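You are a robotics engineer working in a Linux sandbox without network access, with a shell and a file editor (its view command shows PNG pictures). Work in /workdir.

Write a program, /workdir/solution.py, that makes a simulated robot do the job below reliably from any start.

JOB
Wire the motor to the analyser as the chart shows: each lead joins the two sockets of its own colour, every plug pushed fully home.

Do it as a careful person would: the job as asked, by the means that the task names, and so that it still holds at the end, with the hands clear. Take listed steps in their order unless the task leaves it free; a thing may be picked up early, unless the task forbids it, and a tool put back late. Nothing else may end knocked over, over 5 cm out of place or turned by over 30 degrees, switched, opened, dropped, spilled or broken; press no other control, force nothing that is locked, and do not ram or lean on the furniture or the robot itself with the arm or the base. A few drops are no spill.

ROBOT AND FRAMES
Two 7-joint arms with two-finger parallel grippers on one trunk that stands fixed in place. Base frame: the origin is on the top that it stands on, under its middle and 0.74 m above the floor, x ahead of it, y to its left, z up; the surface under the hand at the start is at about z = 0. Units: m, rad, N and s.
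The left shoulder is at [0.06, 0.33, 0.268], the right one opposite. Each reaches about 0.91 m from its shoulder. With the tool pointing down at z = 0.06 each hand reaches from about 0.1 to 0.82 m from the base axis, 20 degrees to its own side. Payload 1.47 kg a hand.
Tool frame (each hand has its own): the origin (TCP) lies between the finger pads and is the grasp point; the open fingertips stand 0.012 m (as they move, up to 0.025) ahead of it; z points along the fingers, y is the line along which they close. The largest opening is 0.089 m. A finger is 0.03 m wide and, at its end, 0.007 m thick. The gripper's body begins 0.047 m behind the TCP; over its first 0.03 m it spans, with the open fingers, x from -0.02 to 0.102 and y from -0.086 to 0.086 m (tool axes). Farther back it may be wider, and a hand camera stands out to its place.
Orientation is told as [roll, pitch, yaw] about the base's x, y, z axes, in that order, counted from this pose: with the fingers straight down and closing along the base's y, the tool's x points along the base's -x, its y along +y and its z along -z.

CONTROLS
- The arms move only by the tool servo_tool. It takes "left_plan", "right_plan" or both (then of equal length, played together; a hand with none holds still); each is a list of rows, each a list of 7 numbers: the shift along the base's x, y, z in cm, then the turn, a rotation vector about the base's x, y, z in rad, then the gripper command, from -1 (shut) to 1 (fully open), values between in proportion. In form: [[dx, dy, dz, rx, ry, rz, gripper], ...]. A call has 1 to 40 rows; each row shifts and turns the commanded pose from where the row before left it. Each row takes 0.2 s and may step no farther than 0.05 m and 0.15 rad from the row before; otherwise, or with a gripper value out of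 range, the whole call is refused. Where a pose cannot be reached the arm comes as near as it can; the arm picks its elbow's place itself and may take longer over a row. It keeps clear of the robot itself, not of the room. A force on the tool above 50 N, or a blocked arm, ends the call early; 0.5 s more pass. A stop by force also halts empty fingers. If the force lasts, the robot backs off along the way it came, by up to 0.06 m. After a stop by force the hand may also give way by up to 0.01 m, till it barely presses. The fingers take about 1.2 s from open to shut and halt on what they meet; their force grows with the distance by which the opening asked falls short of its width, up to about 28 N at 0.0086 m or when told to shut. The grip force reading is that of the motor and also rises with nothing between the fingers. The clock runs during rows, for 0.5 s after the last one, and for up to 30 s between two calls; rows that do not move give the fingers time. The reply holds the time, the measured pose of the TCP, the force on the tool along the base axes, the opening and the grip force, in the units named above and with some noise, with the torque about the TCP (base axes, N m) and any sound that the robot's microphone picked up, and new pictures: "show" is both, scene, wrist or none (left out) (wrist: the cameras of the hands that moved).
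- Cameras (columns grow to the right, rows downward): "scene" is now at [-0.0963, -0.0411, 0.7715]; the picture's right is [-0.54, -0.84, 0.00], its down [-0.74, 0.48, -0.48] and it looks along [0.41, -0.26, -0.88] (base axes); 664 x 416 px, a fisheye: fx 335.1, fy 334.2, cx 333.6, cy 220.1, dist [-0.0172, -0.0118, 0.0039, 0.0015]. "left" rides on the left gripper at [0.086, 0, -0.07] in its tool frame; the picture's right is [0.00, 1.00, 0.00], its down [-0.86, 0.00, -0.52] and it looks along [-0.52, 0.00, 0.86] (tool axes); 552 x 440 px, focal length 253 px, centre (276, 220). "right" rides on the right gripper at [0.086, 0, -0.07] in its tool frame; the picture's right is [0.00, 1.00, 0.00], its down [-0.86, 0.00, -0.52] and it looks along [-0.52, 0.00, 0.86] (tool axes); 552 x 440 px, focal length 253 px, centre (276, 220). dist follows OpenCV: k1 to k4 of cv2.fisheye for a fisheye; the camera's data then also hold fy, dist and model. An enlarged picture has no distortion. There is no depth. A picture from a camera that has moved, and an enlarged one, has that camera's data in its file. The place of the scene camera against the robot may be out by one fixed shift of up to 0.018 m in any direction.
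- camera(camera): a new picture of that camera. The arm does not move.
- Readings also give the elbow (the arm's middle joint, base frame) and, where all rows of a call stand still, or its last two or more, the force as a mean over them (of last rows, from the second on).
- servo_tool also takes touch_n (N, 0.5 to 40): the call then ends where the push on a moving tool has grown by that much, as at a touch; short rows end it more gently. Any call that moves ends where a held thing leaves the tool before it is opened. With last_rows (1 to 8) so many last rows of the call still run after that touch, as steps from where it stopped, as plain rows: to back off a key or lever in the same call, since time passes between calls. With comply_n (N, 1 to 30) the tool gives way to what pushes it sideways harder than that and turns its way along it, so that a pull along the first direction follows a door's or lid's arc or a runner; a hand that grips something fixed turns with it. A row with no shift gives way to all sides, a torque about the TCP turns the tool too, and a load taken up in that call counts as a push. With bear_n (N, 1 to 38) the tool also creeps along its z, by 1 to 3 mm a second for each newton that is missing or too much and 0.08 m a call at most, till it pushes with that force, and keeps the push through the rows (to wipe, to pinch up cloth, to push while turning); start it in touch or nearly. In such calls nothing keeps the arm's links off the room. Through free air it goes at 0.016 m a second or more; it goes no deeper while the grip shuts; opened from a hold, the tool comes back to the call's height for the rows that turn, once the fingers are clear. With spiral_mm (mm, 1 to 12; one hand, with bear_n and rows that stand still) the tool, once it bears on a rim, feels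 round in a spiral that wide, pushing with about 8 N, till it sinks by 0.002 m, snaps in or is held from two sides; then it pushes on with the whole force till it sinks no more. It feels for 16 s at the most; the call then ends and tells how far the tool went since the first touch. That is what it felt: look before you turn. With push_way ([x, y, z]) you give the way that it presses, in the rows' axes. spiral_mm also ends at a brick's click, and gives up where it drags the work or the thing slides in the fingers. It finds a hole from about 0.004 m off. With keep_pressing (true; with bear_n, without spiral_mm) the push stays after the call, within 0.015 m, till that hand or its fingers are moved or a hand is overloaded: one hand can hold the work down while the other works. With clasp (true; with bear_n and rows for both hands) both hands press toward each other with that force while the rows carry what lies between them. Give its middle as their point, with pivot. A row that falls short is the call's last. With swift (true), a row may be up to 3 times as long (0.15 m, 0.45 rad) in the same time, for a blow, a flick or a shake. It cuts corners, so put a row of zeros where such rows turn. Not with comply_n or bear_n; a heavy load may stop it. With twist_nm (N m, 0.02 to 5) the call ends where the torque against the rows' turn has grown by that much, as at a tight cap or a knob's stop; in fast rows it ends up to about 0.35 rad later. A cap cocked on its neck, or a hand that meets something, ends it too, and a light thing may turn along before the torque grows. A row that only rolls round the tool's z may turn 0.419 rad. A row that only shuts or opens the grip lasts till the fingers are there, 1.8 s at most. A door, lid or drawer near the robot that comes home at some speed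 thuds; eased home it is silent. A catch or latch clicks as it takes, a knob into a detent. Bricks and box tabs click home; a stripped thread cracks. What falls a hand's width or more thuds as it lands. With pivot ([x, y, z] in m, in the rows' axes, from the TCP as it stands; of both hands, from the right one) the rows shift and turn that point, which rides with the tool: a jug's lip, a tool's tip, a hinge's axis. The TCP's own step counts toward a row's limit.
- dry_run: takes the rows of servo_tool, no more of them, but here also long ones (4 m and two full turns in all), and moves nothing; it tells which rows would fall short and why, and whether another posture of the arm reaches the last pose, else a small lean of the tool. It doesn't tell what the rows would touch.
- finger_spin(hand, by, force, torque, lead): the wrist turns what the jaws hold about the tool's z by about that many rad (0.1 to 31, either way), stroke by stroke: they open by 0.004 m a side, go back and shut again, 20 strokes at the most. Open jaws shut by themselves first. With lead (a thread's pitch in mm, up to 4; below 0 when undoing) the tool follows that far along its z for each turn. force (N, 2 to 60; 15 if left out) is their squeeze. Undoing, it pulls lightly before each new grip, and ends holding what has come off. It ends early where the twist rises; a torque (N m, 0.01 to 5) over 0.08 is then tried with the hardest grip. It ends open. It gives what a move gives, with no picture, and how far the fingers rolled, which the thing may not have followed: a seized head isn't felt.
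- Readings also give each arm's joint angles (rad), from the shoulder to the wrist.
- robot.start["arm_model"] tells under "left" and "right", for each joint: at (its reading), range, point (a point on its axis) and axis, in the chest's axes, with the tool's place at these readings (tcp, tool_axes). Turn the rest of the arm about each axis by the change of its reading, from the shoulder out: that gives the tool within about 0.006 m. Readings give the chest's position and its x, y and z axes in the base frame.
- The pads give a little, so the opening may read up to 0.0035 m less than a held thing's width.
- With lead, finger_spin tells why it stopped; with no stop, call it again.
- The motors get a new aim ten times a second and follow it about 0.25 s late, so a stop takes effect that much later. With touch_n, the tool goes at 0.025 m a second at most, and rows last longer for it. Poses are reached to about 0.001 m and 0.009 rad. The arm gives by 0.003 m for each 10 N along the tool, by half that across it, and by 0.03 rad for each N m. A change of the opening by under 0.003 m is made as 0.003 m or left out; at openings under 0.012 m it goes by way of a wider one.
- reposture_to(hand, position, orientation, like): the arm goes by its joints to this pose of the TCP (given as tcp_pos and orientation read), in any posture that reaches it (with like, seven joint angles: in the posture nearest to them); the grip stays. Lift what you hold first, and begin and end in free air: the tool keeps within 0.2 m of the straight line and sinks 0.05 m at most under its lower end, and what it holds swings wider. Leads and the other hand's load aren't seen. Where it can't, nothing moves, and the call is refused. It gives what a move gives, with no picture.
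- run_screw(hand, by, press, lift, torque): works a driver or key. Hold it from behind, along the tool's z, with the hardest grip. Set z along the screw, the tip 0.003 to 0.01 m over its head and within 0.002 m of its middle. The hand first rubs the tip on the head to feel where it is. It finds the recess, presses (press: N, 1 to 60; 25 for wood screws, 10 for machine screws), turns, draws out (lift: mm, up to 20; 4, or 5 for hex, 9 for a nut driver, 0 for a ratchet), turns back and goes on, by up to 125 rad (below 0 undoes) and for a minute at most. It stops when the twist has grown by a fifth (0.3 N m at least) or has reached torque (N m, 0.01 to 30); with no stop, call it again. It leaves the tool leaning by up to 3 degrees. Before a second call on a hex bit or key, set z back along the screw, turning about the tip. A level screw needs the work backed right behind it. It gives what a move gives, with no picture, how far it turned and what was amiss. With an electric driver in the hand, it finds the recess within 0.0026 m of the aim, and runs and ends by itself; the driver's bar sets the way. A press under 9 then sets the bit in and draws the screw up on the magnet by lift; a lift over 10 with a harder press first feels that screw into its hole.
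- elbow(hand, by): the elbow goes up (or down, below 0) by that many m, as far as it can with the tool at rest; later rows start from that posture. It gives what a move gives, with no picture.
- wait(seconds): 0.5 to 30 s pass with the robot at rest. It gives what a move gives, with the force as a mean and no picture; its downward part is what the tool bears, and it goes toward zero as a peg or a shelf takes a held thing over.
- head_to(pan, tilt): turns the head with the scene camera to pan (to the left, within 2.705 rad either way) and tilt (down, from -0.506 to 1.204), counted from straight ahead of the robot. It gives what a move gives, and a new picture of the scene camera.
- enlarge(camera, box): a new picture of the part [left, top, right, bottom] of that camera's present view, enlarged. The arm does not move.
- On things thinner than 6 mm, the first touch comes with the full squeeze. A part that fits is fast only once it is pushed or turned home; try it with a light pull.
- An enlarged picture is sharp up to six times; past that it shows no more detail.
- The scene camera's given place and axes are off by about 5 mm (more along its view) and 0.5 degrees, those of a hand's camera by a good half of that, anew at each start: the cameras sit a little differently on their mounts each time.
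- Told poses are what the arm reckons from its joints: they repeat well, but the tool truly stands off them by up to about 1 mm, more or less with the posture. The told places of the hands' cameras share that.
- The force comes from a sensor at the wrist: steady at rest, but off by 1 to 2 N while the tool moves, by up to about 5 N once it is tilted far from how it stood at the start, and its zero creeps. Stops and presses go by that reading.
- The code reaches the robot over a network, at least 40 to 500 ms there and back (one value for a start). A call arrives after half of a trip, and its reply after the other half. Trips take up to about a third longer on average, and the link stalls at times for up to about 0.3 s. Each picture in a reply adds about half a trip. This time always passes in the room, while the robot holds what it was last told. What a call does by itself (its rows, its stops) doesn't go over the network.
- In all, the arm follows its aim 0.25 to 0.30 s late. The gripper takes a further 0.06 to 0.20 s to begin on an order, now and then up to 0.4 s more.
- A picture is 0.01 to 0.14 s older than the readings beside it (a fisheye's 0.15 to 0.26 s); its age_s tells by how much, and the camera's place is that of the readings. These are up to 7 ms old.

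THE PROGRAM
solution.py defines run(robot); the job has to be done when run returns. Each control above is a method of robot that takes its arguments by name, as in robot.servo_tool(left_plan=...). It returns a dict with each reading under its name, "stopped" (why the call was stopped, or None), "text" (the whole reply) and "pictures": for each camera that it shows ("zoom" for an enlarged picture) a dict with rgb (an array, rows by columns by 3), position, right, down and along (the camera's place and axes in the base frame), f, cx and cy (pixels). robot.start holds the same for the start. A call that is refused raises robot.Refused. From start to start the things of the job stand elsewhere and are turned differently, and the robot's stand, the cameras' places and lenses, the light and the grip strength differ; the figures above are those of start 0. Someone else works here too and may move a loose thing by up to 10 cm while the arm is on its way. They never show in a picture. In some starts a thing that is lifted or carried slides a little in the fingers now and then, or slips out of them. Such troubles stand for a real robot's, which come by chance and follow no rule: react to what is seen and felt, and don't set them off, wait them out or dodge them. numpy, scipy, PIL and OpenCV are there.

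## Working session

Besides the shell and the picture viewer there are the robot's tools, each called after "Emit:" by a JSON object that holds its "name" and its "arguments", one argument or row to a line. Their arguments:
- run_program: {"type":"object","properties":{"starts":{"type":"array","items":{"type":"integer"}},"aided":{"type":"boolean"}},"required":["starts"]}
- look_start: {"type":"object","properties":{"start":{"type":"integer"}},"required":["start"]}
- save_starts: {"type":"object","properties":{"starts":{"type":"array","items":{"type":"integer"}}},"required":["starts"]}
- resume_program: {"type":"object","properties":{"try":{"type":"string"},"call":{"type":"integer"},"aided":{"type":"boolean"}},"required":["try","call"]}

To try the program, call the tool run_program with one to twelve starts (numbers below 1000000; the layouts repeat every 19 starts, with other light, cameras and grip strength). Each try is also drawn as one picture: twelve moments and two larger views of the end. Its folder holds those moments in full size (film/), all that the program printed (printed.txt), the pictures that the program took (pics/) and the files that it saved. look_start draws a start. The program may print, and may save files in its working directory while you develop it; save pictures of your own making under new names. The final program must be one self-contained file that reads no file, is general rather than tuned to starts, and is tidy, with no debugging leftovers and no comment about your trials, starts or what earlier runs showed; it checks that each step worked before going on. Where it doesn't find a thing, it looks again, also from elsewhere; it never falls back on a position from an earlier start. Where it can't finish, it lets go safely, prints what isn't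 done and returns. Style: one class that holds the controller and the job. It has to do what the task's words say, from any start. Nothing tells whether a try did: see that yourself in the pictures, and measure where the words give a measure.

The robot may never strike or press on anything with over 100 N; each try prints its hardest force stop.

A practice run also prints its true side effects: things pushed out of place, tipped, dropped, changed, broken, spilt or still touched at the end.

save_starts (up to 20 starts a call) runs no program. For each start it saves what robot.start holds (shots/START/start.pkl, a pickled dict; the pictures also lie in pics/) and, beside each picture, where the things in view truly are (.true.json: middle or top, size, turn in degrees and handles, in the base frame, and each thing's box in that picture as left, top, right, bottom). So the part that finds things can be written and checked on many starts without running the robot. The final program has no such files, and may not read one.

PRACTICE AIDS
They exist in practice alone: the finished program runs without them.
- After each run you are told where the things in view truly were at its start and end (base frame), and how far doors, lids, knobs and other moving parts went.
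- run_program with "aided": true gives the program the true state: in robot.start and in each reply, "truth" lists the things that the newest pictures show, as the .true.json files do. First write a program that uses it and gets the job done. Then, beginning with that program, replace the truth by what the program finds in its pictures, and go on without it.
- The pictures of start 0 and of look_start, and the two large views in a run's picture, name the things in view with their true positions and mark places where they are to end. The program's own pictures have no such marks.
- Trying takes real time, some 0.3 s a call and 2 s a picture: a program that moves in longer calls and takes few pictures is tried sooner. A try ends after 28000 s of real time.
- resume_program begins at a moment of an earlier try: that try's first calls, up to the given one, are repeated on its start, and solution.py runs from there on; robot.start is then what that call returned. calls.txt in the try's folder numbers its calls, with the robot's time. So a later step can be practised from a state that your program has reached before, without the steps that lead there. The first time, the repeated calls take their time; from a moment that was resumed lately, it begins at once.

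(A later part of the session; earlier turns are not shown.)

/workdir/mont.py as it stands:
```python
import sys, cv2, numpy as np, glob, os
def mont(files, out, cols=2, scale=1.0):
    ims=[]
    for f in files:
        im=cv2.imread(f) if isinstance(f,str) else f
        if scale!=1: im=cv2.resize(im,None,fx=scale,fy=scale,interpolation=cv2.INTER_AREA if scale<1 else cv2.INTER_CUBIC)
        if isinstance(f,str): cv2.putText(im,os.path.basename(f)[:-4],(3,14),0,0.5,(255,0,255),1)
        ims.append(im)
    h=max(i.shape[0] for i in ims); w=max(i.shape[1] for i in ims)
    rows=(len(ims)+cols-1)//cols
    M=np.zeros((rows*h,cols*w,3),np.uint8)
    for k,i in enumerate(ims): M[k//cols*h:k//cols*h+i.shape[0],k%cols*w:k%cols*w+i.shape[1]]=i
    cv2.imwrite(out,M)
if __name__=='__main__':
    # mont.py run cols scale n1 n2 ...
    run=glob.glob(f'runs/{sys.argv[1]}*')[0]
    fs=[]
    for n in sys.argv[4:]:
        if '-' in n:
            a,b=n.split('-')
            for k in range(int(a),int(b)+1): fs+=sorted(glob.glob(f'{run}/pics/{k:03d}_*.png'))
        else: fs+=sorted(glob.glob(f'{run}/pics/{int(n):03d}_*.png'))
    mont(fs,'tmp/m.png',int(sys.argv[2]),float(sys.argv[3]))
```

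```bash
cd /workdir/dev; cat parts/58_lead.py; cat parts/70_job.py
```

```text
    # ------------------------------------------------------------------ handling a lead

    def shut(self, hand, held, chances):
        """Shuts the fingers on a plug. The grip has so many chances of putting the plug in."""
        self.set_opening(hand, 0.0)
        self.grips[hand] = SimpleNamespace(held=held, width=self.width(hand), chances=chances, catches=0, looks=0)
        if self.width(hand) < EMPTY:
            raise RuntimeError("the %s hand has shut on nothing" % hand)

    def let_go(self, hand):
        self.grips[hand] = None
        self.set_opening(hand, max(self.width(hand) + 0.006, 0.019))

    def carry(self, hand, *poses):
        start = self.pose(hand)
        if self.glide(hand, *poses, pace=0.02, touch=10):
            self.glide(hand, steps([self.pose(hand), start], 0.03, 0.3)[0], touch=10)
            raise RuntimeError("the %s hand or its lead is caught" % hand)

    def together(self, goals):
        """Moves hands that hold one lead to their goals by turns, so that the cord stays slack."""
        ways = {hand: steps([self.pose(hand), goal], 0.05, 0.5) for hand, goal in goals.items()}

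        def span_after(hand):
            return np.linalg.norm(ways[hand][0][0] - self.pose(OTHER[hand])[0])

        while any(ways.values()):
            hand = min((hand for hand in ways if ways[hand]),
                       key=lambda hand: (not self.is_free(hand, ways[hand][0]), abs(span_after(hand) - SPAN)))
            if span_after(hand) > SPAN + 0.11:
                raise RuntimeError("the hands cannot move on without straining the lead")
            self.carry(hand, ways[hand].pop(0))

    def pick_up(self, lead):
        """Takes one of a lead's loose plugs from above and lifts the lead clear."""
        if all(len(self.tries_at(lead, plug)) > 1 for plug, _ in self.loose[lead]):
            self.search_for(lead)
        for _ in range(3):
            plan = best_of(islice(self.pick_plans(lead), 20))
            if plan is None:
                self.tried += [(lead, None, plug[0]) for plug, _ in self.loose[lead]]
                raise RuntimeError("no %s plug can be reached" % lead)
            hand = plan.hand
            self.park(OTHER[hand])
            self.set_opening(hand, plan.manner[2])
            self.tried.append((lead, plan.manner, plan.plug[0]))
            self.travel(hand, plan.start)
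            view = self.zoom(hand, plan.plug[0], 0.2)
            plug = self.spot([view, plan.view], lead, plan.plug)
            if plug is None or np.linalg.norm(plug[0] - plan.plug[0]) < 0.015:
                break
            self.loose[lead] = [(plug, view)]
            self.tried.pop()
        tool = plug and self.top_grip(plug, plan.manner)
        if tool is None:
            raise RuntimeError("the %s plug is not free where it was seen" % lead)
        self.glide(hand, above(tool, CORD_HEIGHT), pace=0.02)
        self.glide(hand, tool, pace=0.005, touch=7)
        self.shut(hand, joined(inverse(self.pose(hand)), plug), 0)
        self.carry(hand, above(tool, CORD_HEIGHT + 0.04))

    def tip_out(self, hand):
        """Turns the held plug's cord end downward for a moment, so that a loop that is hooked over it slides off."""
        start, place = self.pose(hand), TIPPING_PLACE * (1, SIDE[hand], 1)
        for swing in (0.4, 0.8, 1.6):
            level, tipped = ((place, self.holding_axes(hand, swing, lean)) for lean in (0, -1.15))
            if self.is_free(hand, level, tipped, level, start):
                self.carry(hand, level, tipped)
                self.now = self.robot.wait(seconds=3)
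                self.carry(hand, level, start)
                return

    def present(self, holder, lead):
        """Hangs a held lead so that the other hand can take its free plug. Gives that plug and the holder's swing."""
        hand = OTHER[holder]
        turn, side = FIRST_SWINGS[self.setbacks[lead] % len(FIRST_SWINGS)]
        holding = self.holding_pose(holder, turn)
        if np.linalg.norm(self.pose(holder)[0] - holding[0]) > 0.01:
            self.park(hand)
            if self.pose(holder)[0][2] < LIFTED - 0.01:
                self.carry(holder, self.lifted(holder, self.pose(holder)))
            onward = lead if self.grips[holder].chances > 0 else None
            self.get_ready(holder, onward, [holding, self.giving_pose(holder)])
        self.dangling = [box(*HANGING_BOX, CATCH_PLACE)]
        for last in (False, False, True):
            plug = self.hanging_plug(hand, lead, SIDE[hand] * side)
            if plug is None:
                self.park(hand)
                self.tip_out(holder)
                raise RuntimeError("the %s plug is not seen hanging at the catching place" % lead)
            swings, costs = facings(hand, lead, plug)
            turns = np.clip(turn + beyond(swings, CATCH_SWINGS), *self.turning_range(holder, turn))
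            goal = turns[(costs + awkwardness(swings + turn - turns) + 0.2 * np.abs(turns - turn)).argmin()]
            if last or abs(goal - turn) < 0.25:
                return plug, turn
            self.park(hand)
            self.carry(holder, *self.turning(holder, turn, goal))
            turn = goal

    def between_fingers(self, hand, lead, plug):
        """The pose of a hanging plug as seen from close by, and the share of its outline that shows."""
        view, found = self.zoom(hand, plug[0] + 0.01 * UP, 0.1), []
        for roll in (0, 0.3, -0.3) if lead == "black" else (0,):
            start = plug[0], plug[1] @ about(2, roll)
            x, (share,) = fit(lambda x: [(view, plug_parts(lead), nudged(start, x))],
                              [0.006, 0.006, 0.002, 0.1, 0.1, 0.08], ROUGH[2:])
            found.append((nudged(start, x), share - 0.15 * abs(roll)))
        return max(found, key=lambda find: find[1])

    def close_in(self, hand, lead, plug, tool):
        """Sets the open fingers round a hanging plug, and gives its pose in the tool's axes.

        If the hand has pushed the cord, it is laid flatter.
        """
        self.opening[hand] = 0.045
        middle = plug[0] - 0.016 * plug[1][:, 2]
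        for flatter in (0, 0.2, 0.2):
            tool = pitched(tool, -flatter, middle)
            self.glide(hand, tool, pace=0.005)
            self.now = self.robot.wait(seconds=2)
            seen, share = self.between_fingers(hand, lead, plug)
            pushed = np.linalg.norm(np.cross(seen[0] - plug[0], plug[1][:, 2])) > 0.0045
            if share > 0.18 and not pushed:
                break
        if lead == "black" and share > 0.3 and np.linalg.norm(twist_between(tool, seen)) > 0.12:
            tool = swivelled(tool, twist_between(tool, seen), middle)
            self.glide(hand, tool, pace=0.005)
        if not (pushed and share > 0.3):
            seen = plug
        self.opening[hand] = 0.03
        self.glide(hand, (tool[0] + seen[0] - plug[0], tool[1]), pace=0.003)
        return joined(inverse(self.pose(hand)), seen)

    def catch(self, holder, lead):
        """Takes the free plug of a held lead with the other hand, in the grip for putting it in."""
        hand = OTHER[holder]
        self.set_opening(hand, FULL_WIDTH)
        plug, turn = self.present(holder, lead)
        self.dangling = [box(*HANGING_BOX, plug[0])]
        swings, costs = facings(hand, lead, plug)
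        swings = swings[np.argsort(costs + np.abs(swings - np.mean(CATCH_SWINGS)))]
        swings = [*swings[:5], np.clip(swings[0], 0.85, 1.7)]
        easy = catching_way((CATCH_PLACE, pin_down(SIDE[hand] * 1.3)))[1]
        before, tool, _ = self.get_ready(hand, lead, *([*catching_way(faced(plug, SIDE[hand] * swing), most), easy]
                                                       for swing in swings for most in (1, 0.5, 0.25, 0.1)))
        self.glide(hand, before, tool, pace=0.01)
        p, R = self.close_in(hand, lead, plug, tool)
        self.shut(hand, (p * (1, 0, 1), about(1, pitch_of(R))), 2)
        self.carry(hand, easy)
        if abs(self.width(hand) - (0.017 if lead == "black" else 0.013)) > 0.0013:
            self.let_go(hand)
            self.set_opening(hand, FULL_WIDTH)
            self.shift(hand, (0, 0.1 * SIDE[hand], 0))
            raise RuntimeError("the fingers have not shut squarely on the hanging %s plug" % lead)
        self.carry(holder, *self.turning(holder, turn, 0, dip=0))
        if not -0.35 < pitch_of(R) - SLANT < 0.16:
            self.grips[hand].chances = self.grips[holder].chances = 0
            raise RuntimeError("the %s plug is caught askew" % lead)

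    def hand_over(self, hand):
        """Leaves the lead to the other hand, lowering the plug that is let go to near where it will hang."""
        if not self.attempt(self.together, {hand: self.giving_pose(hand), OTHER[hand]: self.holding_pose(OTHER[hand])}):
            hand = min(HANDS, key=lambda hand: self.pose(hand)[0][2])
        hand = next((hand for hand in HANDS if self.width(hand) < 0.008), hand)
        self.let_go(hand)
        self.set_opening(hand, FULL_WIDTH)
        self.shift(hand, (0, 0.06 * SIDE[hand], 0))

    def put_down(self, lead):
        """Lays a held lead out on the table beside the rig."""
        if all(self.grips.values()):
            self.hand_over("left")
        hand = "left" if self.grips["left"] else "right"
        self.park(OTHER[hand])
        origin, axes = self.rig
        ways = [[(origin + axes @ (x + back, y * SIDE[hand], z), self.holding_axes(hand, swing, 0))
                 for x, y, z in LAYING] for back in (0, 0.07) for swing in (1.2, 0.5, 1.9)]
        _, over, end = self.get_ready(hand, None, *ways) if len(self.open_sockets(lead)) > 1 else ways[0]
        self.carry(hand, over)
        self.glide(hand, end, pace=0.01, touch=6)
        self.let_go(hand)

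    # ------------------------------------------------------------------ the job

    def take_stock(self):
        """Checks the rig's place and finds the loose plugs in an overview."""
        views = self.overview()
        rig, share = self.fit_rig(views, self.rig)
        if share < 0.3:
            rig, share = self.fit_rig(views, self.find_rig(self.see("scene")), ROUGH)
        if np.linalg.norm(rig[0] - self.rig[0]) > 0.003:
            self.rig = rig[0] * (1, 1, 0), about(2, heading(rig[1][:, 0]))
        for lead in LEADS:
            found = [(share, pose, view) for view in views if self.open_sockets(lead)
                     for share, pose in self.loose_plugs([view], lead, np.array([0.25, 0, 0]), (0.32, 0.52))]
            self.loose[lead] = [f[1:] for f in distinct(sorted(found, key=lambda f: -f[0]), lambda f: f[1])[:2]]

    def next_lead(self):
        """The lead to go on with: the first in the list, or else the nearest that lies on top. Setbacks put it off."""
        waiting = [lead for lead in LEADS if self.undone(lead) and self.setbacks[lead] < MOST_SETBACKS]

        def rank(lead):
            apart = [np.linalg.norm(a[0] - b[0]) for a, _ in self.loose[lead] for b, _ in self.loose[waiting[0]]]
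            return self.setbacks[lead] // 3 + 1.1 * self.is_covered(lead) + 0.05 * min(apart, default=0)

        return min(waiting, default=None, key=rank)

    def advance(self, lead):
        """Takes the step that the state of a lead calls for. One that cannot be caught is put down and taken anew."""
        holding = sorted((hand for hand in HANDS if self.grips[hand]), key=lambda hand: self.pose(hand)[0][2])
        unfit = [hand for hand in holding if self.grips[hand].chances <= 0]
        served = [hand for hand in HANDS if (lead, BLOCK[hand]) in self.plugged]
        if served and (unfit or not holding):
            self.unplug(max(served, key=lambda hand: self.plugged[lead, BLOCK[hand]]), lead)
        elif not holding:
            self.pick_up(lead)
        elif len(holding) == 1 and not served:
            self.grips[holding[0]].catches += 1
            if self.grips[holding[0]].catches % 4:
                self.catch(holding[0], lead)
            else:
                self.put_down(lead)
        elif unfit:
            self.hand_over(unfit[-1])
        else:
            self.insert(holding[0], lead)

    def check_hands(self):
        """Notes plugs that have slipped in the fingers or out of them, and brings low hands back up."""
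        self.dangling = []
        for hand, grip in self.grips.items():
            if grip and self.width(hand) < EMPTY:
                self.attempt(self.let_go, hand)
            elif grip and abs(self.width(hand) - grip.width) > 0.002:
                grip.chances = 0
            self.attempt(self.withdraw, hand)

    def wire(self, lead):
        """Goes on with a lead till it is in, is in neither hand, or has had too many setbacks."""
        while self.undone(lead) and self.setbacks[lead] < MOST_IN_HAND:
            self.setbacks[lead] += not self.attempt(self.advance, lead)
            self.check_hands()
            if not any(self.grips.values()):
                return
        if any(self.grips.values()) and not self.attempt(self.put_down, lead):
            for hand in HANDS:
                self.attempt(self.let_go, hand)
        self.check_hands()

    def attempt(self, step, *arguments):
        """Runs a step and tells whether it worked."""
        try:
            step(*arguments)
        except self.troubles as trouble:
            print("setback:", trouble)
            return False
        return True

    def stand_clear(self):
        """Parks the hands, and turns the camera post's bracket away from cords that can reach it."""
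        for hand in HANDS:
            self.attempt(self.park, hand)
        if self.is_cramped():
            self.robot.head_to(pan=1.3, tilt=1.2)

    def run(self):
        if any(self.attempt(self.survey) for _ in range(3)):
            while any(self.attempt(self.take_stock) for _ in range(3)) and self.next_lead():
                self.wire(self.next_lead())
                for hand in HANDS:
                    if any(block == BLOCK[hand] for _, block in self.plugged):
                        self.attempt(self.inspect, hand)
        self.attempt(self.stand_clear)
        for lead in LEADS:
            for socket in self.undone(lead):
                print("not done: the %s plug in the %s" % socket)


def run(robot):
    Wiring(robot).run()
```

```bash
cd /workdir/dev; cat parts/60_handle.py
```

```text
    # ------------------------------------------------------------------ putting a plug in

    def look_in_hand(self, hand, lead, grip, view, first=False):
        """Measures anew how far the held plug has slid and swung between the pads. Tells whether it is seen.

        After the first look, the ring of its socket shows behind a round plug, so only its edges are followed.
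        A flat plug's tongue then merges with the socket, so its pitch is kept for the next few looks.
        """
        tool, (p, R) = self.pose(hand), grip.held
        grip.looks = 0 if first else grip.looks + 1
        swing = 0.03 if lead == "black" and 0 < grip.looks < 5 else 0.12

        def settled(slide, leeway):
            def held(x):
                axes = about(1, x[3]) @ R
                return p + R @ (x[:3] + (0, 0, slide - 0.018)) + 0.018 * axes[:, 2], axes

            x, shares = fit(lambda x: [(view, parts, joined(tool, held(x))) for parts in telling_parts(lead)],
                            [0.0005, 0.0015, leeway, swing], NEAR)
            return sum(shares), held(x)

        slide, clear = seen_slide(view, lead, joined(tool, grip.held)) if first or lead == "black" else (0, 0)
        likely = settled(slide, 0.001) if clear > 0.2 else settled(0, 0.003)
        rivals = [settled(slide, 0.003) for slide in np.linspace(-0.012, 0.012, 7) if first and lead != "black"]
        share, grip.held = max([likely, *rivals], key=lambda find: find[0] + 0.2 * (find is likely))
        return clear + share > 0.4

    def look_at_socket(self, hand, grip, socket, rig, first=False):
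        """Sees the held plug and its socket in one picture. Gives the rig's pose and the line of sight."""
        view = self.zoom(hand, self.socket_pose(socket, rig)[0] + 0.02 * UP, 0.12)
        if not self.look_in_hand(hand, socket[0], grip, view, first) and first:
            raise RuntimeError("the %s plug is not seen in the fingers" % socket[0])
        rim, hole = socket_marks(self.sockets[socket], socket[0] == "black")
        rig, share = self.fit_rig([view], rig, ROUGH if first else NEAR)
        x, shares = fit(lambda x: [(view, [mark], nudged(rig, np.r_[x, 0, 0, 0])) for mark in (rim, hole)],
                        [0.0015, 0.0015, 0.001], NEAR[1:])
        if share < 0.3 and sum(shares) < 0.3:
            raise RuntimeError("the %s socket of the %s is not seen" % socket)
        rig = nudged(rig, np.r_[x, 0, 0, 0])
        return rig, self.socket_pose(socket, rig)[0] - view["position"]

    def peck(self, hand, tool, depth):
        """Lifts the pin, brings the tool over a pose and pushes down till it bears. Gives the force in free air."""
        self.glide(hand, above(self.pose(hand), tool[0][2] + 0.003), raised(tool, 0.003), pace=0.003)
        for _ in range(3):
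            miss = (tool[0] - self.pose(hand)[0]) * (1, 1, 0)
            if np.linalg.norm(miss) > 0.0003:
                self.shift(hand, miss)
        self.play(hand, [STILL] * 2)
        idle = self.force(hand)
        self.shift(hand, -(depth + 0.003) * UP, pace=0.0007, touch=5)
        self.press(hand, idle, 6)
        return idle

    def rake(self, hand, way):
        """Sweeps the pin along a way close over the rig's face, to push away a cord that may lie there."""
        self.glide(hand, above(way[0], self.pose(hand)[0][2]), pace=0.005)
        self.peck(hand, way[0], 0.004)
        height = self.pose(hand)[0][2] + 0.0015
        self.glide(hand, *(above(tool, height) for tool in way), pace=0.002, touch=8)
        self.shift(hand, 0.02 * UP, pace=0.005)

    def enter(self, hand, grip, socket, seat):
        """Stands the pin on the face beside its hole, sees the way from there, and feels for the hole.

        A face that feels high may be a cord, so it is felt at a second spot. A pin that sticks at the hole's mouth is
        rocked about its tip. Gives the force in free air.
        """
        lead, rig, self.snapped = socket[0], self.rig, False
        place = joined(inverse(rig), seat)

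        def tool_at(gap, across=0.0, along=0.0):
            return self.tool_for(joined(rig, (place[0] + (across, along, PIN[lead] + gap), place[1])), grip.held)

        def tip(tool=None):
            p, R = joined(tool or self.pose(hand), grip.held)
            return p + PIN[lead] * R[:, 2]

        if self.glide(hand, tool_at(0.016), pace=0.005, touch=8):
            raise RuntimeError("something lies over the %s socket of the %s" % socket)
        rig, _ = self.look_at_socket(hand, grip, socket, rig, first=True)
        if socket in self.visits:
            self.rake(hand, [tool_at(0.002, *spot) for spot in RAKES[(self.visits.count(socket) - 1) % len(RAKES)]])
            self.glide(hand, tool_at(0.02), pace=0.005)
        self.visits.append(socket)
        self.glide(hand, tool_at(0.004), tool_at(0.004, -0.01), pace=0.002, touch=6)
        for across in DITHER:
            self.peck(hand, tool_at(0.002, -0.01), 0.004)
            rig, sight = self.look_at_socket(hand, grip, socket, rig)
            hole, face = self.socket_pose(socket, rig)[0], tip()[2]
            if face > FACE + 0.0013:
                self.peck(hand, tool_at(0.002, 0.01), 0.004)
                face = min(face, tip()[2])
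            if abs(face - FACE) > 0.0045:
                raise RuntimeError("the pin does not meet the rig's face")
            mouth = hole + sight * (face - hole[2]) / sight[2] + across * rig[1][:, 0]
            p, R = tool_at(0)
            idle = self.peck(hand, (p + mouth - tip((p, R)), R), PIN[lead] - 0.003)
            if face - tip()[2] > 0.0008:
                self.press(hand, idle, 13)
            for rock in (0.11, -0.22):
                rocked = pitched(self.pose(hand), rock, mouth)
                if 0.0012 < face - tip()[2] < 0.003 and not self.snapped and self.is_free(hand, rocked):
                    self.glide(hand, rocked, pace=0.003)
                    self.press(hand, idle, 13)
            if face - tip()[2] > 0.0025:
                self.look_in_hand(hand, lead, grip, self.zoom(hand, hole + 0.02 * UP, 0.12))
                if self.snapped or face - tip()[2] > 0.002:
                    return idle
        raise RuntimeError("the %s plug does not find its socket" % lead)

    def bear_down(self, hand, idle, most, strokes):
        """Pushes down in small strokes, giving way sideways, till the push reaches `most` or a plug snaps in."""
        snapped = self.snapped
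        for _ in range(strokes):
            load = self.force(hand) - idle
            if self.snapped != snapped or load[2] > most:
                break
            aside = np.clip(load[:2] / SIDE_STIFFNESS, -0.0005, 0.0005)
            self.play(hand, [np.r_[aside, -0.0012, 0, 0, 0], STILL, STILL])

    def press(self, hand, idle, most):
        """Pushes up to a force, and a plug that snaps in on to its stop. Notes how far it springs back when eased."""
        if not self.snapped:
            self.bear_down(hand, idle, most, 20)
        if self.snapped:
            self.bear_down(hand, idle, FIRM_PUSH, 7)
        lowest, excess = self.pose(hand)[0][2], self.force(hand)[2] - idle[2] - (5 if self.snapped else 0)
        self.play(hand, [np.r_[0, 0, max(excess, 0) / STIFFNESS, 0, 0, 0], STILL, STILL])
        self.rebound = self.pose(hand)[0][2] - lowest

    def regrip(self, hand, grip, seat, height):
        """Grips an entered plug anew, as if it stood so high over its seat. Tells whether the grip is square."""
        p, R = raised(joined(seat, inverse(good_hold())), height)
        self.set_opening(hand, grip.width + 0.005)
        self.glide(hand, (p + R[:, 1] * (R[:, 1] @ (self.pose(hand)[0] - p)), R), pace=0.004, touch=8)
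        self.set_opening(hand, 0.0)
        return abs(self.width(hand) - grip.width) < 0.002

    def push_again(self, hand, grip, seat, idle):
        """Gives a plug that has snapped in a last push, gripped higher up, so that the fingers clear the rig's face."""
        if self.regrip(hand, grip, seat, 0.005):
            self.press(hand, idle, FIRM_PUSH)

    def push_home(self, hand, grip, socket, seat, idle):
        """Pushes the entered plug till it snaps in. If it sticks, it is left to right itself and gripped again."""
        if not self.snapped:
            self.press(hand, idle, 18)
        for height in (0.009, 0.007):
            if not self.snapped:
                if not self.regrip(hand, grip, seat, height):
                    self.let_go(hand)
                    break
                grip.held = good_hold()
                self.press(hand, idle, 30)
        if not self.snapped:
            grip.chances = 0
            raise RuntimeError("the %s plug does not go home" % socket[0])
        if self.rebound > 0.00055 and self.visits.count(socket) <= len(RAKES):
            self.shift(hand, 0.025 * UP, pace=0.002)
            grip.chances += 1
            raise RuntimeError("the %s plug springs back from its socket" % socket[0])
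        self.attempt(self.push_again, hand, grip, seat, idle)

    def lay_forward(self, hand, lead):
        """Lifts a lead whose other end is in over the row, and lets its slack down in front of the rig."""
        p, R = joined(self.seats(hand, (lead, BLOCK[hand]))[0], inverse(self.grips[hand].held))
        apart = self.sockets[lead, "motor"] - self.sockets[lead, "analyser"]
        for reach in (0.1, 0.07, 0.04):
            front = p - reach * self.rig[1][:, 0], R
            way = [raised((p, R), np.sqrt(STRETCH ** 2 - apart ** 2)),
                   raised(front, np.sqrt(STRETCH ** 2 - apart ** 2 - reach ** 2)), above(front, WAITING - 0.03)]
            if self.finger_room(raised(way[-1], -0.025), 0.02, self.room) > 0.01 and self.is_free(hand, *way):
                self.carry(hand, *way)
                return

    def insert(self, hand, lead):
        """Brings a hand's plug to its socket and puts it in, while the other hand waits with the other end."""
        grip, socket, other = self.grips[hand], (lead, BLOCK[hand]), OTHER[hand]
        grip.chances -= 1
        if not self.grips[other]:
            self.lay_forward(hand, lead)
        plans = list(self.ways_in(hand, self.joints(hand)[None], self.pose(hand), grip.held, socket))
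        if not plans:
            raise RuntimeError("the fingers have no room at the %s socket of the %s" % socket)
        plan = best_of(plans) or max(plans, key=lambda plan: plan.room)
        if self.grips[other]:
            waiting = self.waiting_pose(other, socket)
            self.together({hand: plan.way[0], other: above(waiting, plan.way[0][0][2])})
            self.carry(other, waiting)
        self.carry(hand, *plan.way)
        self.push_home(hand, grip, socket, plan.seat, self.enter(hand, grip, socket, plan.seat))
        self.plugged[socket] = 0.0
        self.let_go(hand)
        self.withdraw(hand)
        self.park(hand)
        if lead == "black" and not self.open_sockets(lead) and self.is_cramped():
            if not self.attempt(self.tuck, hand):
                self.withdraw(hand)
                self.park(hand)
                self.tuck(other)

    def tuck(self, hand):
        """Pinches both legs of the black lead's loop and curls it down, so that it does not rest on the camera post."""
        origin, axes = self.rig
        way = [(origin + axes @ (ROW - x, 0, z), axes @ tool_axes(np.pi, -lean)) for x, z, lean in TUCKING]
        self.set_opening(hand, FULL_WIDTH)
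        self.get_ready(hand, None, way)
        self.glide(hand, *way[1:3], pace=0.01, touch=6)
        try:
            self.set_opening(hand, 0.0)
            self.glide(hand, *way[3:5], pace=0.005, touch=5)
        finally:
            self.set_opening(hand, 0.07)
        self.glide(hand, way[5], pace=0.01, touch=8)

    def unplug(self, hand, lead):
        """Draws a plug out of its socket, to put it in again or to take the lead's other end anew."""
        socket, other = (lead, BLOCK[hand]), OTHER[hand]
        if self.grips[other]:
            self.carry(other, self.waiting_pose(other, socket))
        tool = raised(joined(self.seats(hand, socket)[0], inverse(good_hold())), self.plugged[socket] + 0.001)
        over, entry, top = self.lane(tool)
        self.set_opening(hand, 0.026 if lead == "black" else 0.021)
        self.get_ready(hand, lead, [top])
        self.carry(hand, entry, over)
        self.glide(hand, tool, pace=0.003, touch=8)
        self.shut(hand, good_hold(), 2)
        del self.plugged[socket]
        self.glide(hand, over, pace=0.002)
        self.carry(hand, entry, top)

    def gap_under(self, view, rig, socket):
        """How high a plug is seen to stand over its socket: 0 if its foot is hidden, None if it is not there."""
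        lead, (p, R) = socket[0], self.socket_pose(socket, rig)
        if not is_shown(view, lead, (p, R @ pin_down(0))):
            return None
        parts, found = [(corners, SHADED[lead]) for corners, _ in plug_parts(lead)[:2]], []
        for gap in (0, 0.003, 0.006, 0.009):
            x, (share,) = fit(lambda x: [(view, parts, nudged((p + gap * UP, R @ pin_down(0)), x))],
                              [0.0003, 0.001, 0.003, 0.02, 0.005, 0.02 if lead == "black" else 0.3], NEAR[1:])
            found.append((share - 10 * gap, gap - x[2]))
        share, gap = max(found)
        return max(gap, 0.0) if share > 0.25 else 0.0

    def inspect(self, hand):
        """Looks at the plugs in a hand's block, and notes how high they stand or that they are gone."""
        origin, axes = self.rig
        middle = origin + axes @ (ROW, 0.078 * SIDE[hand], FACE)
        tools = [joined((middle, axes @ pin_down(SIDE[hand] * swing)), inverse(good_hold()))
                 for swing in (0, 0.3, -0.3)]
        self.park(OTHER[hand])
        self.set_opening(hand, FULL_WIDTH)
        self.get_ready(hand, None, *([raised(self.lane(tool)[-1], 0.015)] for tool in tools))
        view = self.zoom(hand, middle + 0.015 * UP, 0.2)
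        self.park(hand)
        rig, share = self.fit_rig([view], self.rig, ROUGH[2:])
        if share < 0.2:
            raise RuntimeError("the %s's sockets are not seen" % BLOCK[hand])
        gaps = {socket: self.gap_under(view, rig, socket) for socket in self.plugged if socket[1] == BLOCK[hand]}
        before = {lead: len(self.undone(lead)) for lead in LEADS}
        self.plugged = {socket: gap for socket, gap in {**self.plugged, **gaps}.items() if gap is not None}
        for lead in LEADS:
            self.setbacks[lead] += len(self.undone(lead)) > before[lead]

    def withdraw(self, hand):
        """Takes a hand back up to free air, by another way if it meets something on the first."""
        tool = self.pose(hand)
        if tool[0][2] < WAITING - 0.01:
            ways = [self.lane(tool)] * bool(tool[1][2, 0] < -0.3) + [[above(tool, CORD_HEIGHT + 0.04)]]
            ways.sort(key=lambda way: -min(self.trace(hand, self.joints(hand), [tool, *way])[1][0], -0.004))
            if self.glide(hand, *ways[0], pace=0.02, touch=6):
                self.glide(hand, raised(tool, 0.025), pace=0.01, touch=15)
                self.glide(hand, ways[-1][-1], pace=0.01, touch=20)
```

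View /workdir/runs/077_start1083/film.png

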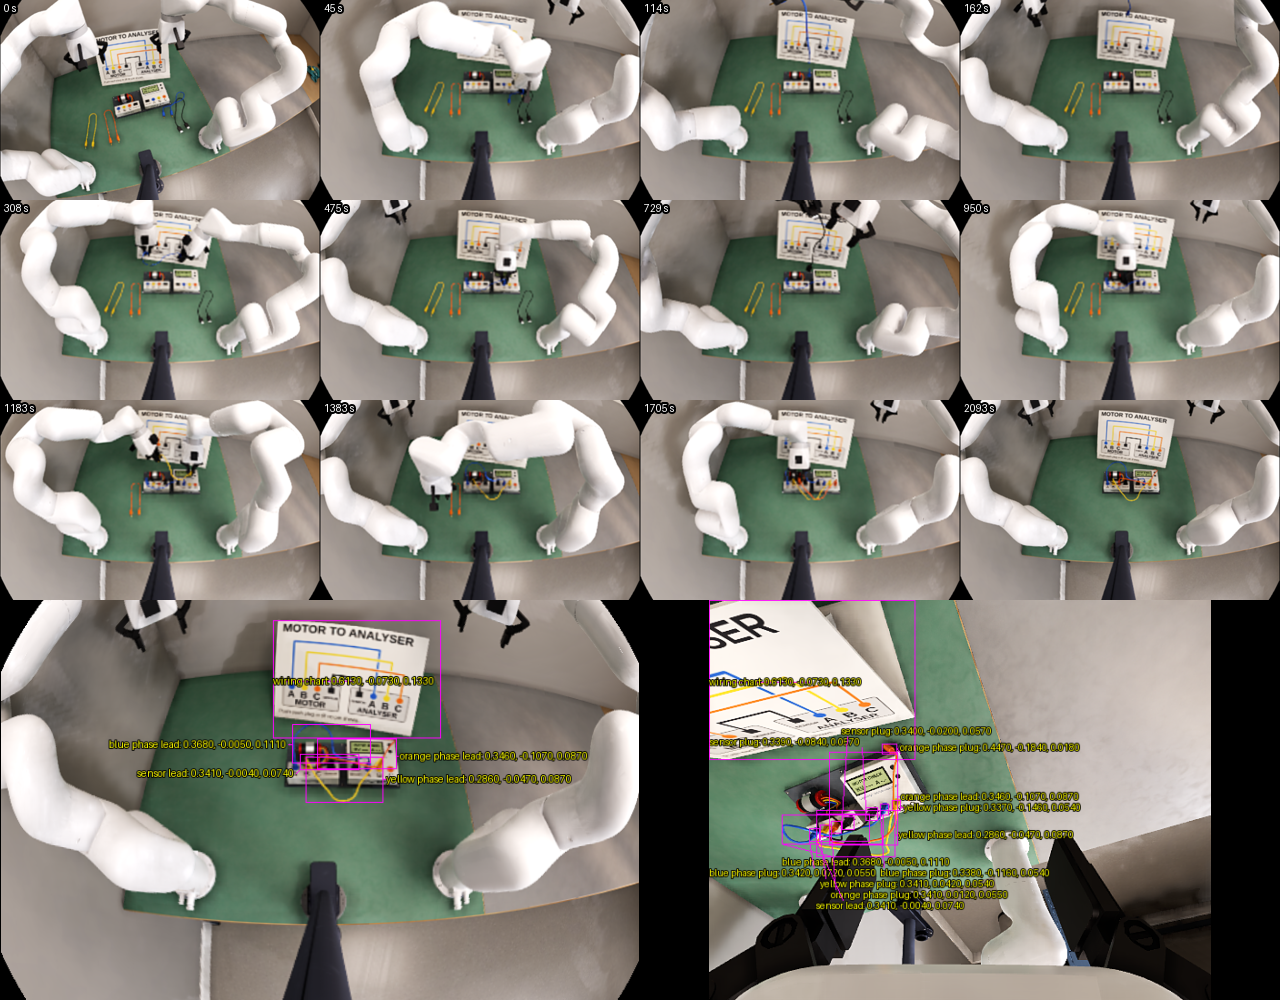

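```bash
cd /workdir; ls runs/077_start1083 runs/077_start1083/film; ls runs/077_start1083/pics | grep png | tr '\n' ' '; echo; wc -l runs/077_start1083/calls.txt; cut -c1-220 runs/077_start1083/calls.txt | head -30
```

```text
runs/077_start1083:
calls.txt
film
film.png
pics
printed.txt
solution.py

runs/077_start1083/film:
00_0s.png
01_45s.png
02_114s.png
03_162s.png
04_308s.png
05_475s.png
06_729s.png
07_950s.png
08_1183s.png
09_1383s.png
10_1705s.png
11_2093s.png
000_left.png 000_right.png 000_scene.png 003_scene.png 004_scene.png 006_zoom.png 009_zoom.png 012_zoom.png 015_zoom.png 017_scene.png 018_zoom.png 019_zoom.png 020_zoom.png 021_zoom.png 025_zoom.png 046_zoom.png 048_zoom.png 051_zoom.png 061_zoom.png 063_zoom.png 066_zoom.png 074_zoom.png 1027_zoom.png 1031_zoom.png 1033_zoom.png 1034_zoom.png 1053_zoom.png 1057_zoom.png 1059_zoom.png 1060_zoom.png 1063_zoom.png 1067_zoom.png 1069_zoom.png 1070_zoom.png 1073_zoom.png 1077_zoom.png 1079_zoom.png 1080_zoom.png 1083_zoom.png 1087_zoom.png 1089_zoom.png 1090_zoom.png 1092_zoom.png 1094_zoom.png 1097_zoom.png 1099_zoom.png 1103_zoom.png 1107_zoom.png 1109_zoom.png 1110_zoom.png 1112_zoom.png 1114_zoom.png 1117_zoom.png 1119_zoom.png 1122_zoom.png 1125_zoom.png 1129_zoom.png 1133_zoom.png 1135_zoom.png 1136_zoom.png 1138_zoom.png 1140_zoom.png 1143_zoom.png 1145_zoom.png 1148_zoom.png 1150_zoom.png 1153_zoom.png 1155_zoom.png 1159_zoom.png 1163_zoom.png 1165_zoom.png 1166_zoom.png 1168_zoom.png 116_zoom.png 1170_zoom.png 1173_zoom.png 1175_zoom.png 1178_zoom.png 1180_zoom.png 1183_zoom.png 1185_zoom.png 1188_zoom.png 118_zoom.png 1190_zoom.png 1194_zoom.png 1199_zoom.png 1201_zoom.png 1202_zoom.png 1204_zoom.png 1206_zoom.png 1209_zoom.png 1211_zoom.png 1214_zoom.png 1216_zoom.png 1219_zoom.png 121_zoom.png 1221_zoom.png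 1224_zoom.png 1226_zoom.png 1229_zoom.png 1231_zoom.png 1235_zoom.png 1239_zoom.png 1241_zoom.png 1242_zoom.png 1244_zoom.png 1246_zoom.png 1250_zoom.png 1254_zoom.png 1256_zoom.png 1257_zoom.png 1259_zoom.png 1261_zoom.png 1265_zoom.png 1269_zoom.png 126_zoom.png 1271_zoom.png 1272_zoom.png 128_zoom.png 131_zoom.png 136_zoom.png 138_zoom.png 141_zoom.png 147_zoom.png 173_zoom.png 185_zoom.png 206_zoom.png 243_zoom.png 252_zoom.png 276_zoom.png 304_zoom.png 309_zoom.png 311_zoom.png 312_zoom.png 315_zoom.png 328_zoom.png 332_zoom.png 334_zoom.png 335_zoom.png 338_zoom.png 354_zoom.png 356_zoom.png 359_zoom.png 364_zoom.png 391_zoom.png 393_zoom.png 396_zoom.png 409_zoom.png 411_zoom.png 414_zoom.png 423_zoom.png 425_zoom.png 428_zoom.png 433_zoom.png 465_zoom.png 477_zoom.png 493_zoom.png 529_zoom.png 541_zoom.png 560_zoom.png 589_zoom.png 594_zoom.png 596_zoom.png 597_zoom.png 600_zoom.png 616_zoom.png 618_zoom.png 621_zoom.png 626_zoom.png 649_zoom.png 651_zoom.png 654_zoom.png 659_zoom.png 682_zoom.png 693_zoom.png 710_zoom.png 745_zoom.png 757_zoom.png 778_zoom.png 807_zoom.png 811_zoom.png 813_zoom.png 814_zoom.png 818_zoom.png 833_zoom.png 835_zoom.png 838_zoom.png 843_zoom.png 866_zoom.png 868_zoom.png 871_zoom.png 875_zoom.png 877_zoom.png 880_zoom.png 886_zoom.png 908_zoom.png 918_zoom.png 943_zoom.png 966_zoom.png 978_zoom.png 998_zoom.png 
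1205 runs/077_start1083/calls.txt
1 1.2 s reposture_to
2 2.9 s reposture_to
3 4.1 s head_to
4 4.2 s camera
5 6.7 s reposture_to
6 6.8 s enlarge
7 11.3 s reposture_to
8 11.3 s enlarge
9 13.3 s reposture_to
10 14.9 s reposture_to
11 15.0 s enlarge
12 19.6 s reposture_to
13 19.6 s enlarge
14 22.3 s reposture_to
15 22.5 s camera
16 22.5 s enlarge
17 22.6 s enlarge
18 23.3 s enlarge
19 23.4 s enlarge
20 26.5 s servo_tool
21 30.5 s reposture_to
22 30.5 s enlarge
23 31.6 s servo_tool
24 36.9 s servo_tool
25 38.4 s servo_tool
26 40.0 s servo_tool
27 45.1 s servo_tool
28 47.9 s servo_tool
29 49.7 s servo_tool
30 54.8 s servo_tool
```

```bash
cd /workdir/dev; cat parts/00_head.py parts/05_things.py parts/20_class.py
```

```text
"""Wires the motor to the analyser: every lead into the two sockets of its colour."""
from itertools import islice, permutations, product
from types import SimpleNamespace

import cv2
import numpy as np
from scipy.spatial.transform import Rotation

HANDS = ("left", "right")
UP = np.array([0.0, 0.0, 1.0])
STILL = np.zeros(6)

# How hard the arm holds the tool against a push from below and from the side (N/m).
STIFFNESS, SIDE_STIFFNESS = 2700, 8000

# The arm at zero angles, from its shoulder.
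MIRROR = {"left": -1.0, "right": 1.0}
ELBOW = np.array([0.0525, 0.0, 0.293])
WRIST = np.array([-0.025, 0.0, 0.6355])
TCP = np.array([-0.101, 0.0, 0.8823])
JOINT_POINTS = np.array([[0, 0, 0], [0, 0, 0], [0, 0, 0], ELBOW, WRIST, WRIST, TCP])
TOOL_AT_ZERO = np.diag([-1.0, -1.0, 1.0])
TOOL_DOWN = np.diag([-1.0, 1.0, -1.0])
SHOULDER_SWING = 1.65
PARKED = np.array([0.5, -0.2, -0.45, 1.7, -0.1, 1.65, -1.5])

# Balls that fill the links (link, x, y, z, radius) and the gripper's body (tool x, y, z, radius).
LINK_BALLS = np.array([
    [0, 0, 0, -0.245, 0.065], [0, 0, 0, -0.19, 0.052], [0, 0, 0, -0.14, 0.052],
    [1, 0, 0, -0.08, 0.054], [1, 0, 0, 0, 0.056], [1, 0, 0.05, 0, 0.052],
    [2, 0, 0.09, 0, 0.055], [2, 0, 0.09, 0.06, 0.052], [2, 0, 0.085, 0.125, 0.055],
    [2, 0, 0.01, 0.135, 0.054], [2, 0, 0, 0.19, 0.05],
    [3, 0.015, 0, 0.24, 0.052], [3, 0.0525, 0, 0.293, 0.054],
    [4, 0.0525, -0.075, 0.293, 0.052], [4, 0.015, -0.075, 0.345, 0.05],
    [4, -0.025, -0.07, 0.395, 0.052], [4, -0.025, -0.01, 0.41, 0.048],
    [5, -0.025, 0, 0.47, 0.044], [5, -0.025, -0.01, 0.52, 0.046],
    [5, -0.025, -0.045, 0.575, 0.04], [5, -0.025, -0.055, 0.6355, 0.044],
    [6, -0.025, 0, 0.6355, 0.046], [6, -0.101, 0, 0.62, 0.046],
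    [6, -0.09, 0, 0.665, 0.048], [6, -0.101, 0, 0.71, 0.043]])
HAND_BALLS = np.array([
    [0, 0.018, -0.135, 0.039], [0, -0.018, -0.135, 0.039], [0, 0.022, -0.1, 0.036], [0, -0.022, -0.1, 0.036],
    [0, 0.024, -0.068, 0.033], [0, -0.024, -0.068, 0.033], [0, 0.05, -0.165, 0.012], [0, -0.05, -0.165, 0.012],
    [-0.046, 0, -0.095, 0.018], [-0.046, 0, -0.11, 0.018], [0.093, 0, -0.082, 0.021], [0.06, 0, -0.105, 0.014],
    [0, 0.055, -0.045, 0.014], [0, -0.055, -0.045, 0.014], [0, 0.03, -0.028, 0.016], [0, -0.03, -0.028, 0.016]])
BULK = np.vstack([HAND_BALLS, [0, 0, -0.18, 0.055], [0, 0, -0.26, 0.065]])
BALL_LINK = np.r_[LINK_BALLS[:, 0].astype(int), np.full(len(HAND_BALLS), 7)]
BALL_RADIUS = np.r_[LINK_BALLS[:, 4], HAND_BALLS[:, 3]]
BALL_MARGIN = np.where(BALL_LINK < 7, 0.02, 0.006)
SELF_PAIRS = np.nonzero((BALL_LINK[:, None] <= 2) & (BALL_LINK[None, :] >= 5))

# The gripper: the middles of the pads' round tip corners, and balls that fill a finger (y from its pad).
FULL_WIDTH = 0.0888
PAD_CORNERS = np.array([[-0.011, 0.0, 0.021], [0.011, 0.0, 0.021]])
FINGER_BALLS = np.array([[x, 0.0045, z, 0.0045] for x in (-0.011, 0, 0.011) for z in (0.021, 0.012, 0.002, -0.01)]
                        + [[0, 0.008, z, 0.009] for z in (0.003, -0.008)])
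CAMERA_PLACE = np.array([0.086, 0.0, -0.07])

# The camera post between the arms, and the height below which cords may arch.
POST_BOXES = [((-0.05, -0.05, 0), (0.045, 0.05, 0.05)), ((-0.1, -0.035, 0.05), (0.068, 0.035, 0.115)),
              ((-0.16, -0.035, 0.1), (0.02, 0.035, 0.9))]
CORD_HEIGHT = 0.16

# The rig, from the middle of its foot: x away from the row of sockets, y toward the motor.
FACE = 0.044
ROW = -0.037
ROUND_SOCKETS = {"motor": (0.125, 0.095, 0.065), "analyser": (-0.064, -0.094, -0.124)}
FLAT_SOCKETS = {"motor": 0.0325, "analyser": -0.032}
RIG_BOXES = [((-0.072, -0.155, 0), (0.072, 0.155, 0.008)), ((-0.063, -0.146, 0), (0.06, 0.146, FACE)),
             ((0.005, 0.05, 0), (0.06, 0.15, 0.053))]

# The chart: half its width, the length of its board, and how far that leans back.
CHART_HALF, CHART_LENGTH, CHART_LEAN = 0.21, 0.283, 0.36

# Hue of each paint in degrees: where it starts, is sure, stops being sure and ends.
HUES = {"blue": (190, 203, 240, 255), "yellow": (37, 43, 64, 74), "orange": (4, 10, 33, 39),
        "warm": (-15, -5, 64, 74), "gold": (15, 28, 62, 80), "green": (85, 105, 170, 185)}
SHADED = {"black": "black", "blue": "blue", "yellow": "warm", "orange": "warm"}
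PHASES = ("blue", "yellow", "orange")

LEADS = ("black", "yellow", "blue", "orange")
PIN = {"black": 0.009, "blue": 0.014, "yellow": 0.014, "orange": 0.014}

# A plug in its socket: body and boot.
STANDING_BOXES = [((-0.0065, -0.0075, 0), (0.0065, 0.0075, 0.024)), ((-0.004, -0.004, 0), (0.004, 0.004, 0.036))]

# Each hand serves the block on its own side.
BLOCK = {"left": "motor", "right": "analyser"}
OTHER = {"left": "right", "right": "left"}
SIDE = {"left": 1.0, "right": -1.0}

# Places round the rig, in its axes, at which a lost plug is looked for.
HIDING_PLACES = np.array([(-0.1, 0.1, 0), (-0.1, -0.1, 0), (0.05, 0.2, 0), (0.05, -0.2, 0), (0.08, 0, 0),
                          (-0.15, 0.3, 0), (-0.15, -0.3, 0)])

# How far edges are looked for, step by step, from a rough and from a good guess.
ROUGH = (0.008, 0.006, 0.005, 0.004, 0.003, 0.002, 0.0012)
NEAR = (0.004, 0.003, 0.002, 0.0012, 0.0008)

# The grip for putting a plug in: the angle between fingers and pin, and the TCP in the plug's axes.
SLANT = 0.61
GRIP_PLACE = np.array([0.011, 0.0, -0.031])

# Where the free plug of a lifted lead is to hang, and the room that it and its cord take.
CATCH_PLACE = np.array([0.25, 0.0, 0.26])
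HANGING_BOX = (-0.01, -0.01, -0.02), (0.01, 0.01, 0.22)
TIPPING_PLACE = np.array([0.3, 0.25, 0.52])

# A hand's swing is the direction of its camera's side, from straight ahead toward its own side. These are the range
# in which it catches with ease, and the pairs of the holder's turn and the catcher's swing that are tried first.
CATCH_SWINGS = (0.9, 1.5)
FIRST_SWINGS = ((0, 1.4), (-0.6, 1.0), (0.3, 1.7))

# Heights of the TCP: at the end of a lift, when crossing the row of sockets, and when waiting behind it.
LIFTED, CROSSING, WAITING = 0.42, 0.27, 0.18

# The distance between two hands on one lead at which the cord is slack and the hands are clear of each other.
SPAN = 0.22

# The distance between a lead's plugs at which its cord is lifted off the rig but not yet taut.
STRETCH = 0.27

# The TCP's way, in the rig's axes, for laying a lead out beside the rig.
LAYING = ((0.1, 0.28, 0.5), (ROW, 0.21, WAITING), (ROW, 0.21, 0.04))

# Cords can reach the camera post from a row of sockets that is nearer than this.
CRAMPED = 0.2

# The TCP's place before the row, its height and the fingers' lean, for pinching a loop and curling it down.
TUCKING = ((0.02, 0.22, 0.6), (0.062, 0.13, 0.7), (0.068, 0.085, 0.7),
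           (0.035, 0.115, 0.4), (0.038, 0.09, 0), (0.03, 0.2, 0))

# How far across the row from where a hole is seen the pin is tried, one after the other.
DITHER = (0, 0.0013, -0.0013, 0.0026, -0.0026, 0.0039, -0.0039, 0.0006, -0.0006)

# The pin's ways over a socket, in the rig's axes, that sweep a cord off it.
RAKES = [np.array([(0.012, -0.005), (0, 0.006), (-0.03, 0.006)]) * signs
         for signs in ((1, 1), (-1, -1), (1, -1), (-1, 1))]

# Fingers that have shut to less than this hold not even a cord.
EMPTY = 0.0015

# The push that brings a plug to its stop once it has snapped in (N).
FIRM_PUSH = 18

# A plug counts as home while the gap under it measures no more than this.
HOME = {"black": 0.002, "blue": 0.0012, "yellow": 0.0012, "orange": 0.0012}

# Room to spare with which a plan is taken without looking for a better one.
AMPLE = 0.006

# With so many setbacks a lead is not taken up again; one that is in the hands is given a few more.
MOST_SETBACKS, MOST_IN_HAND = 12, 16

class Wiring:
    def __init__(self, robot):
        self.robot = robot
        self.troubles = (RuntimeError, ValueError, cv2.error, robot.Refused)
        self.now = robot.start
        model = robot.start["arm_model"]
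        self.shoulder = {h: np.add(robot.start["chest position"], model[h]["point"][0]) for h in HANDS}
        self.limits = {h: np.array(model[h]["range"]) for h in HANDS}
        for limits in self.limits.values():
            limits[1] = limits[1].clip(-SHOULDER_SWING, SHOULDER_SWING)
        self.opening = {h: FULL_WIDTH for h in HANDS}
        self.snapped, self.rebound = False, 0.0
        self.random = np.random.default_rng(0)
        self.grips = dict.fromkeys(HANDS)
        self.dangling = []
        self.mount_error = {camera: np.zeros(6) for camera in (*HANDS, "scene")}
        self.last_view = {camera: self.as_view(camera, robot.start["pictures"][camera]) for camera in HANDS}
        self.room = [box(low, high) for low, high in POST_BOXES]
        self.rig = None
        self.sockets = {}
        self.plugged = {}
        self.loose = {}
        self.setbacks = dict.fromkeys(LEADS, 0)
        self.tried = []
        self.visits = []

    def open_sockets(self, lead):
        return [(lead, block) for block in ROUND_SOCKETS if (lead, block) not in self.plugged]

    def undone(self, lead):
        """A lead's sockets that are open, or whose plug stands too high."""
        return [(lead, block) for block in ROUND_SOCKETS if self.plugged.get((lead, block), 1) > HOME[lead]]

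    def is_cramped(self):
        return self.rig is not None and np.linalg.norm(self.rig[0] + ROW * self.rig[1][:, 0]) < CRAMPED

    def socket_pose(self, name, rig=None):
        origin, axes = rig or self.rig
        return origin + axes @ (ROW, self.sockets[name], FACE), axes
```

```bash
cd /workdir/dev; python3 mont.py 077_start1083 5 0.5 886 908 918 943 966 978 998 1027 1031 1033 1034 1053 1057 1059 1060 1063 1067 1069 1070 1092; sed -n '930,1030p' ../runs/077_start1083/calls.txt | awk '{printf "%s:%s:%s ", $1,$2,$4}'
```

```text
930:1716.2:servo_tool 931:1717.4:servo_tool 932:1718.6:servo_tool 933:1719.8:servo_tool 934:1719.8:enlarge 935:1721.0:servo_tool 936:1722.2:servo_tool 937:1723.3:servo_tool 938:1724.5:servo_tool 939:1725.7:servo_tool 940:1726.9:servo_tool 941:1728.0:servo_tool 942:1729.2:servo_tool 943:1730.4:servo_tool 944:1731.6:servo_tool 945:1733.2:servo_tool 946:1734.1:servo_tool 947:1735.7:servo_tool 948:1736.9:servo_tool 949:1738.0:servo_tool 950:1739.2:servo_tool 951:1740.4:servo_tool 952:1741.6:servo_tool 953:1742.7:servo_tool 954:1743.9:servo_tool 955:1745.5:servo_tool 956:1750.1:servo_tool 957:1751.7:servo_tool 958:1755.5:servo_tool 959:1759.9:servo_tool 960:1762.0:reposture_to 961:1764.1:servo_tool 962:1765.4:reposture_to 963:1765.5:enlarge 964:1766.9:reposture_to 965:1769.7:servo_tool 966:1771.2:reposture_to 967:1771.3:enlarge 968:1773.6:reposture_to 969:1773.8:enlarge 970:1773.9:enlarge 971:1776.9:servo_tool 972:1778.4:reposture_to 973:1783.4:servo_tool 974:1786.3:servo_tool 975:1788.9:servo_tool 976:1790.4:servo_tool 977:1794.0:servo_tool 978:1799.1:servo_tool 979:1801.8:servo_tool 980:1802.8:servo_tool 981:1807.8:servo_tool 982:1810.7:servo_tool 983:1812.3:servo_tool 984:1813.7:servo_tool 985:1814.8:reposture_to 986:1815.8:servo_tool 987:1817.2:reposture_to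 988:1817.2:enlarge 989:1818.5:reposture_to 990:1820.6:servo_tool 991:1822.3:reposture_to 992:1822.3:enlarge 993:1823.9:reposture_to 994:1824.0:enlarge 995:1824.1:enlarge 996:1825.5:servo_tool 997:1826.7:reposture_to 998:1826.8:enlarge 999:1828.0:reposture_to 1000:1829.1:servo_tool 1001:1830.6:reposture_to 1002:1830.7:enlarge 1003:1832.2:reposture_to 1004:1832.4:enlarge 1005:1832.5:enlarge 1006:1833.8:servo_tool 1007:1835.1:reposture_to 1008:1835.1:enlarge 1009:1836.4:reposture_to 1010:1837.5:servo_tool 1011:1839.2:reposture_to 1012:1839.2:enlarge 1013:1840.8:reposture_to 1014:1840.9:enlarge 1015:1841.0:enlarge 1016:1842.5:servo_tool 1017:1843.8:reposture_to 1018:1843.8:enlarge 1019:1845.1:reposture_to 1020:1846.2:servo_tool 1021:1847.9:reposture_to 1022:1848.0:enlarge 1023:1849.7:reposture_to 1024:1849.8:enlarge 1025:1849.9:enlarge 1026:1851.7:reposture_to 1027:1851.7:enlarge 1028:1854.2:reposture_to 1029:1854.3:enlarge 1030:1856.6:reposture_to 
python3.13: can't open file '/workdir/dev/mont.py': [Errno 2] No such file or directory
```

View /workdir/dev/tmp/m.png

```text
The path /workdir/dev/tmp/m.png does not exist. Please provide a valid path.
```

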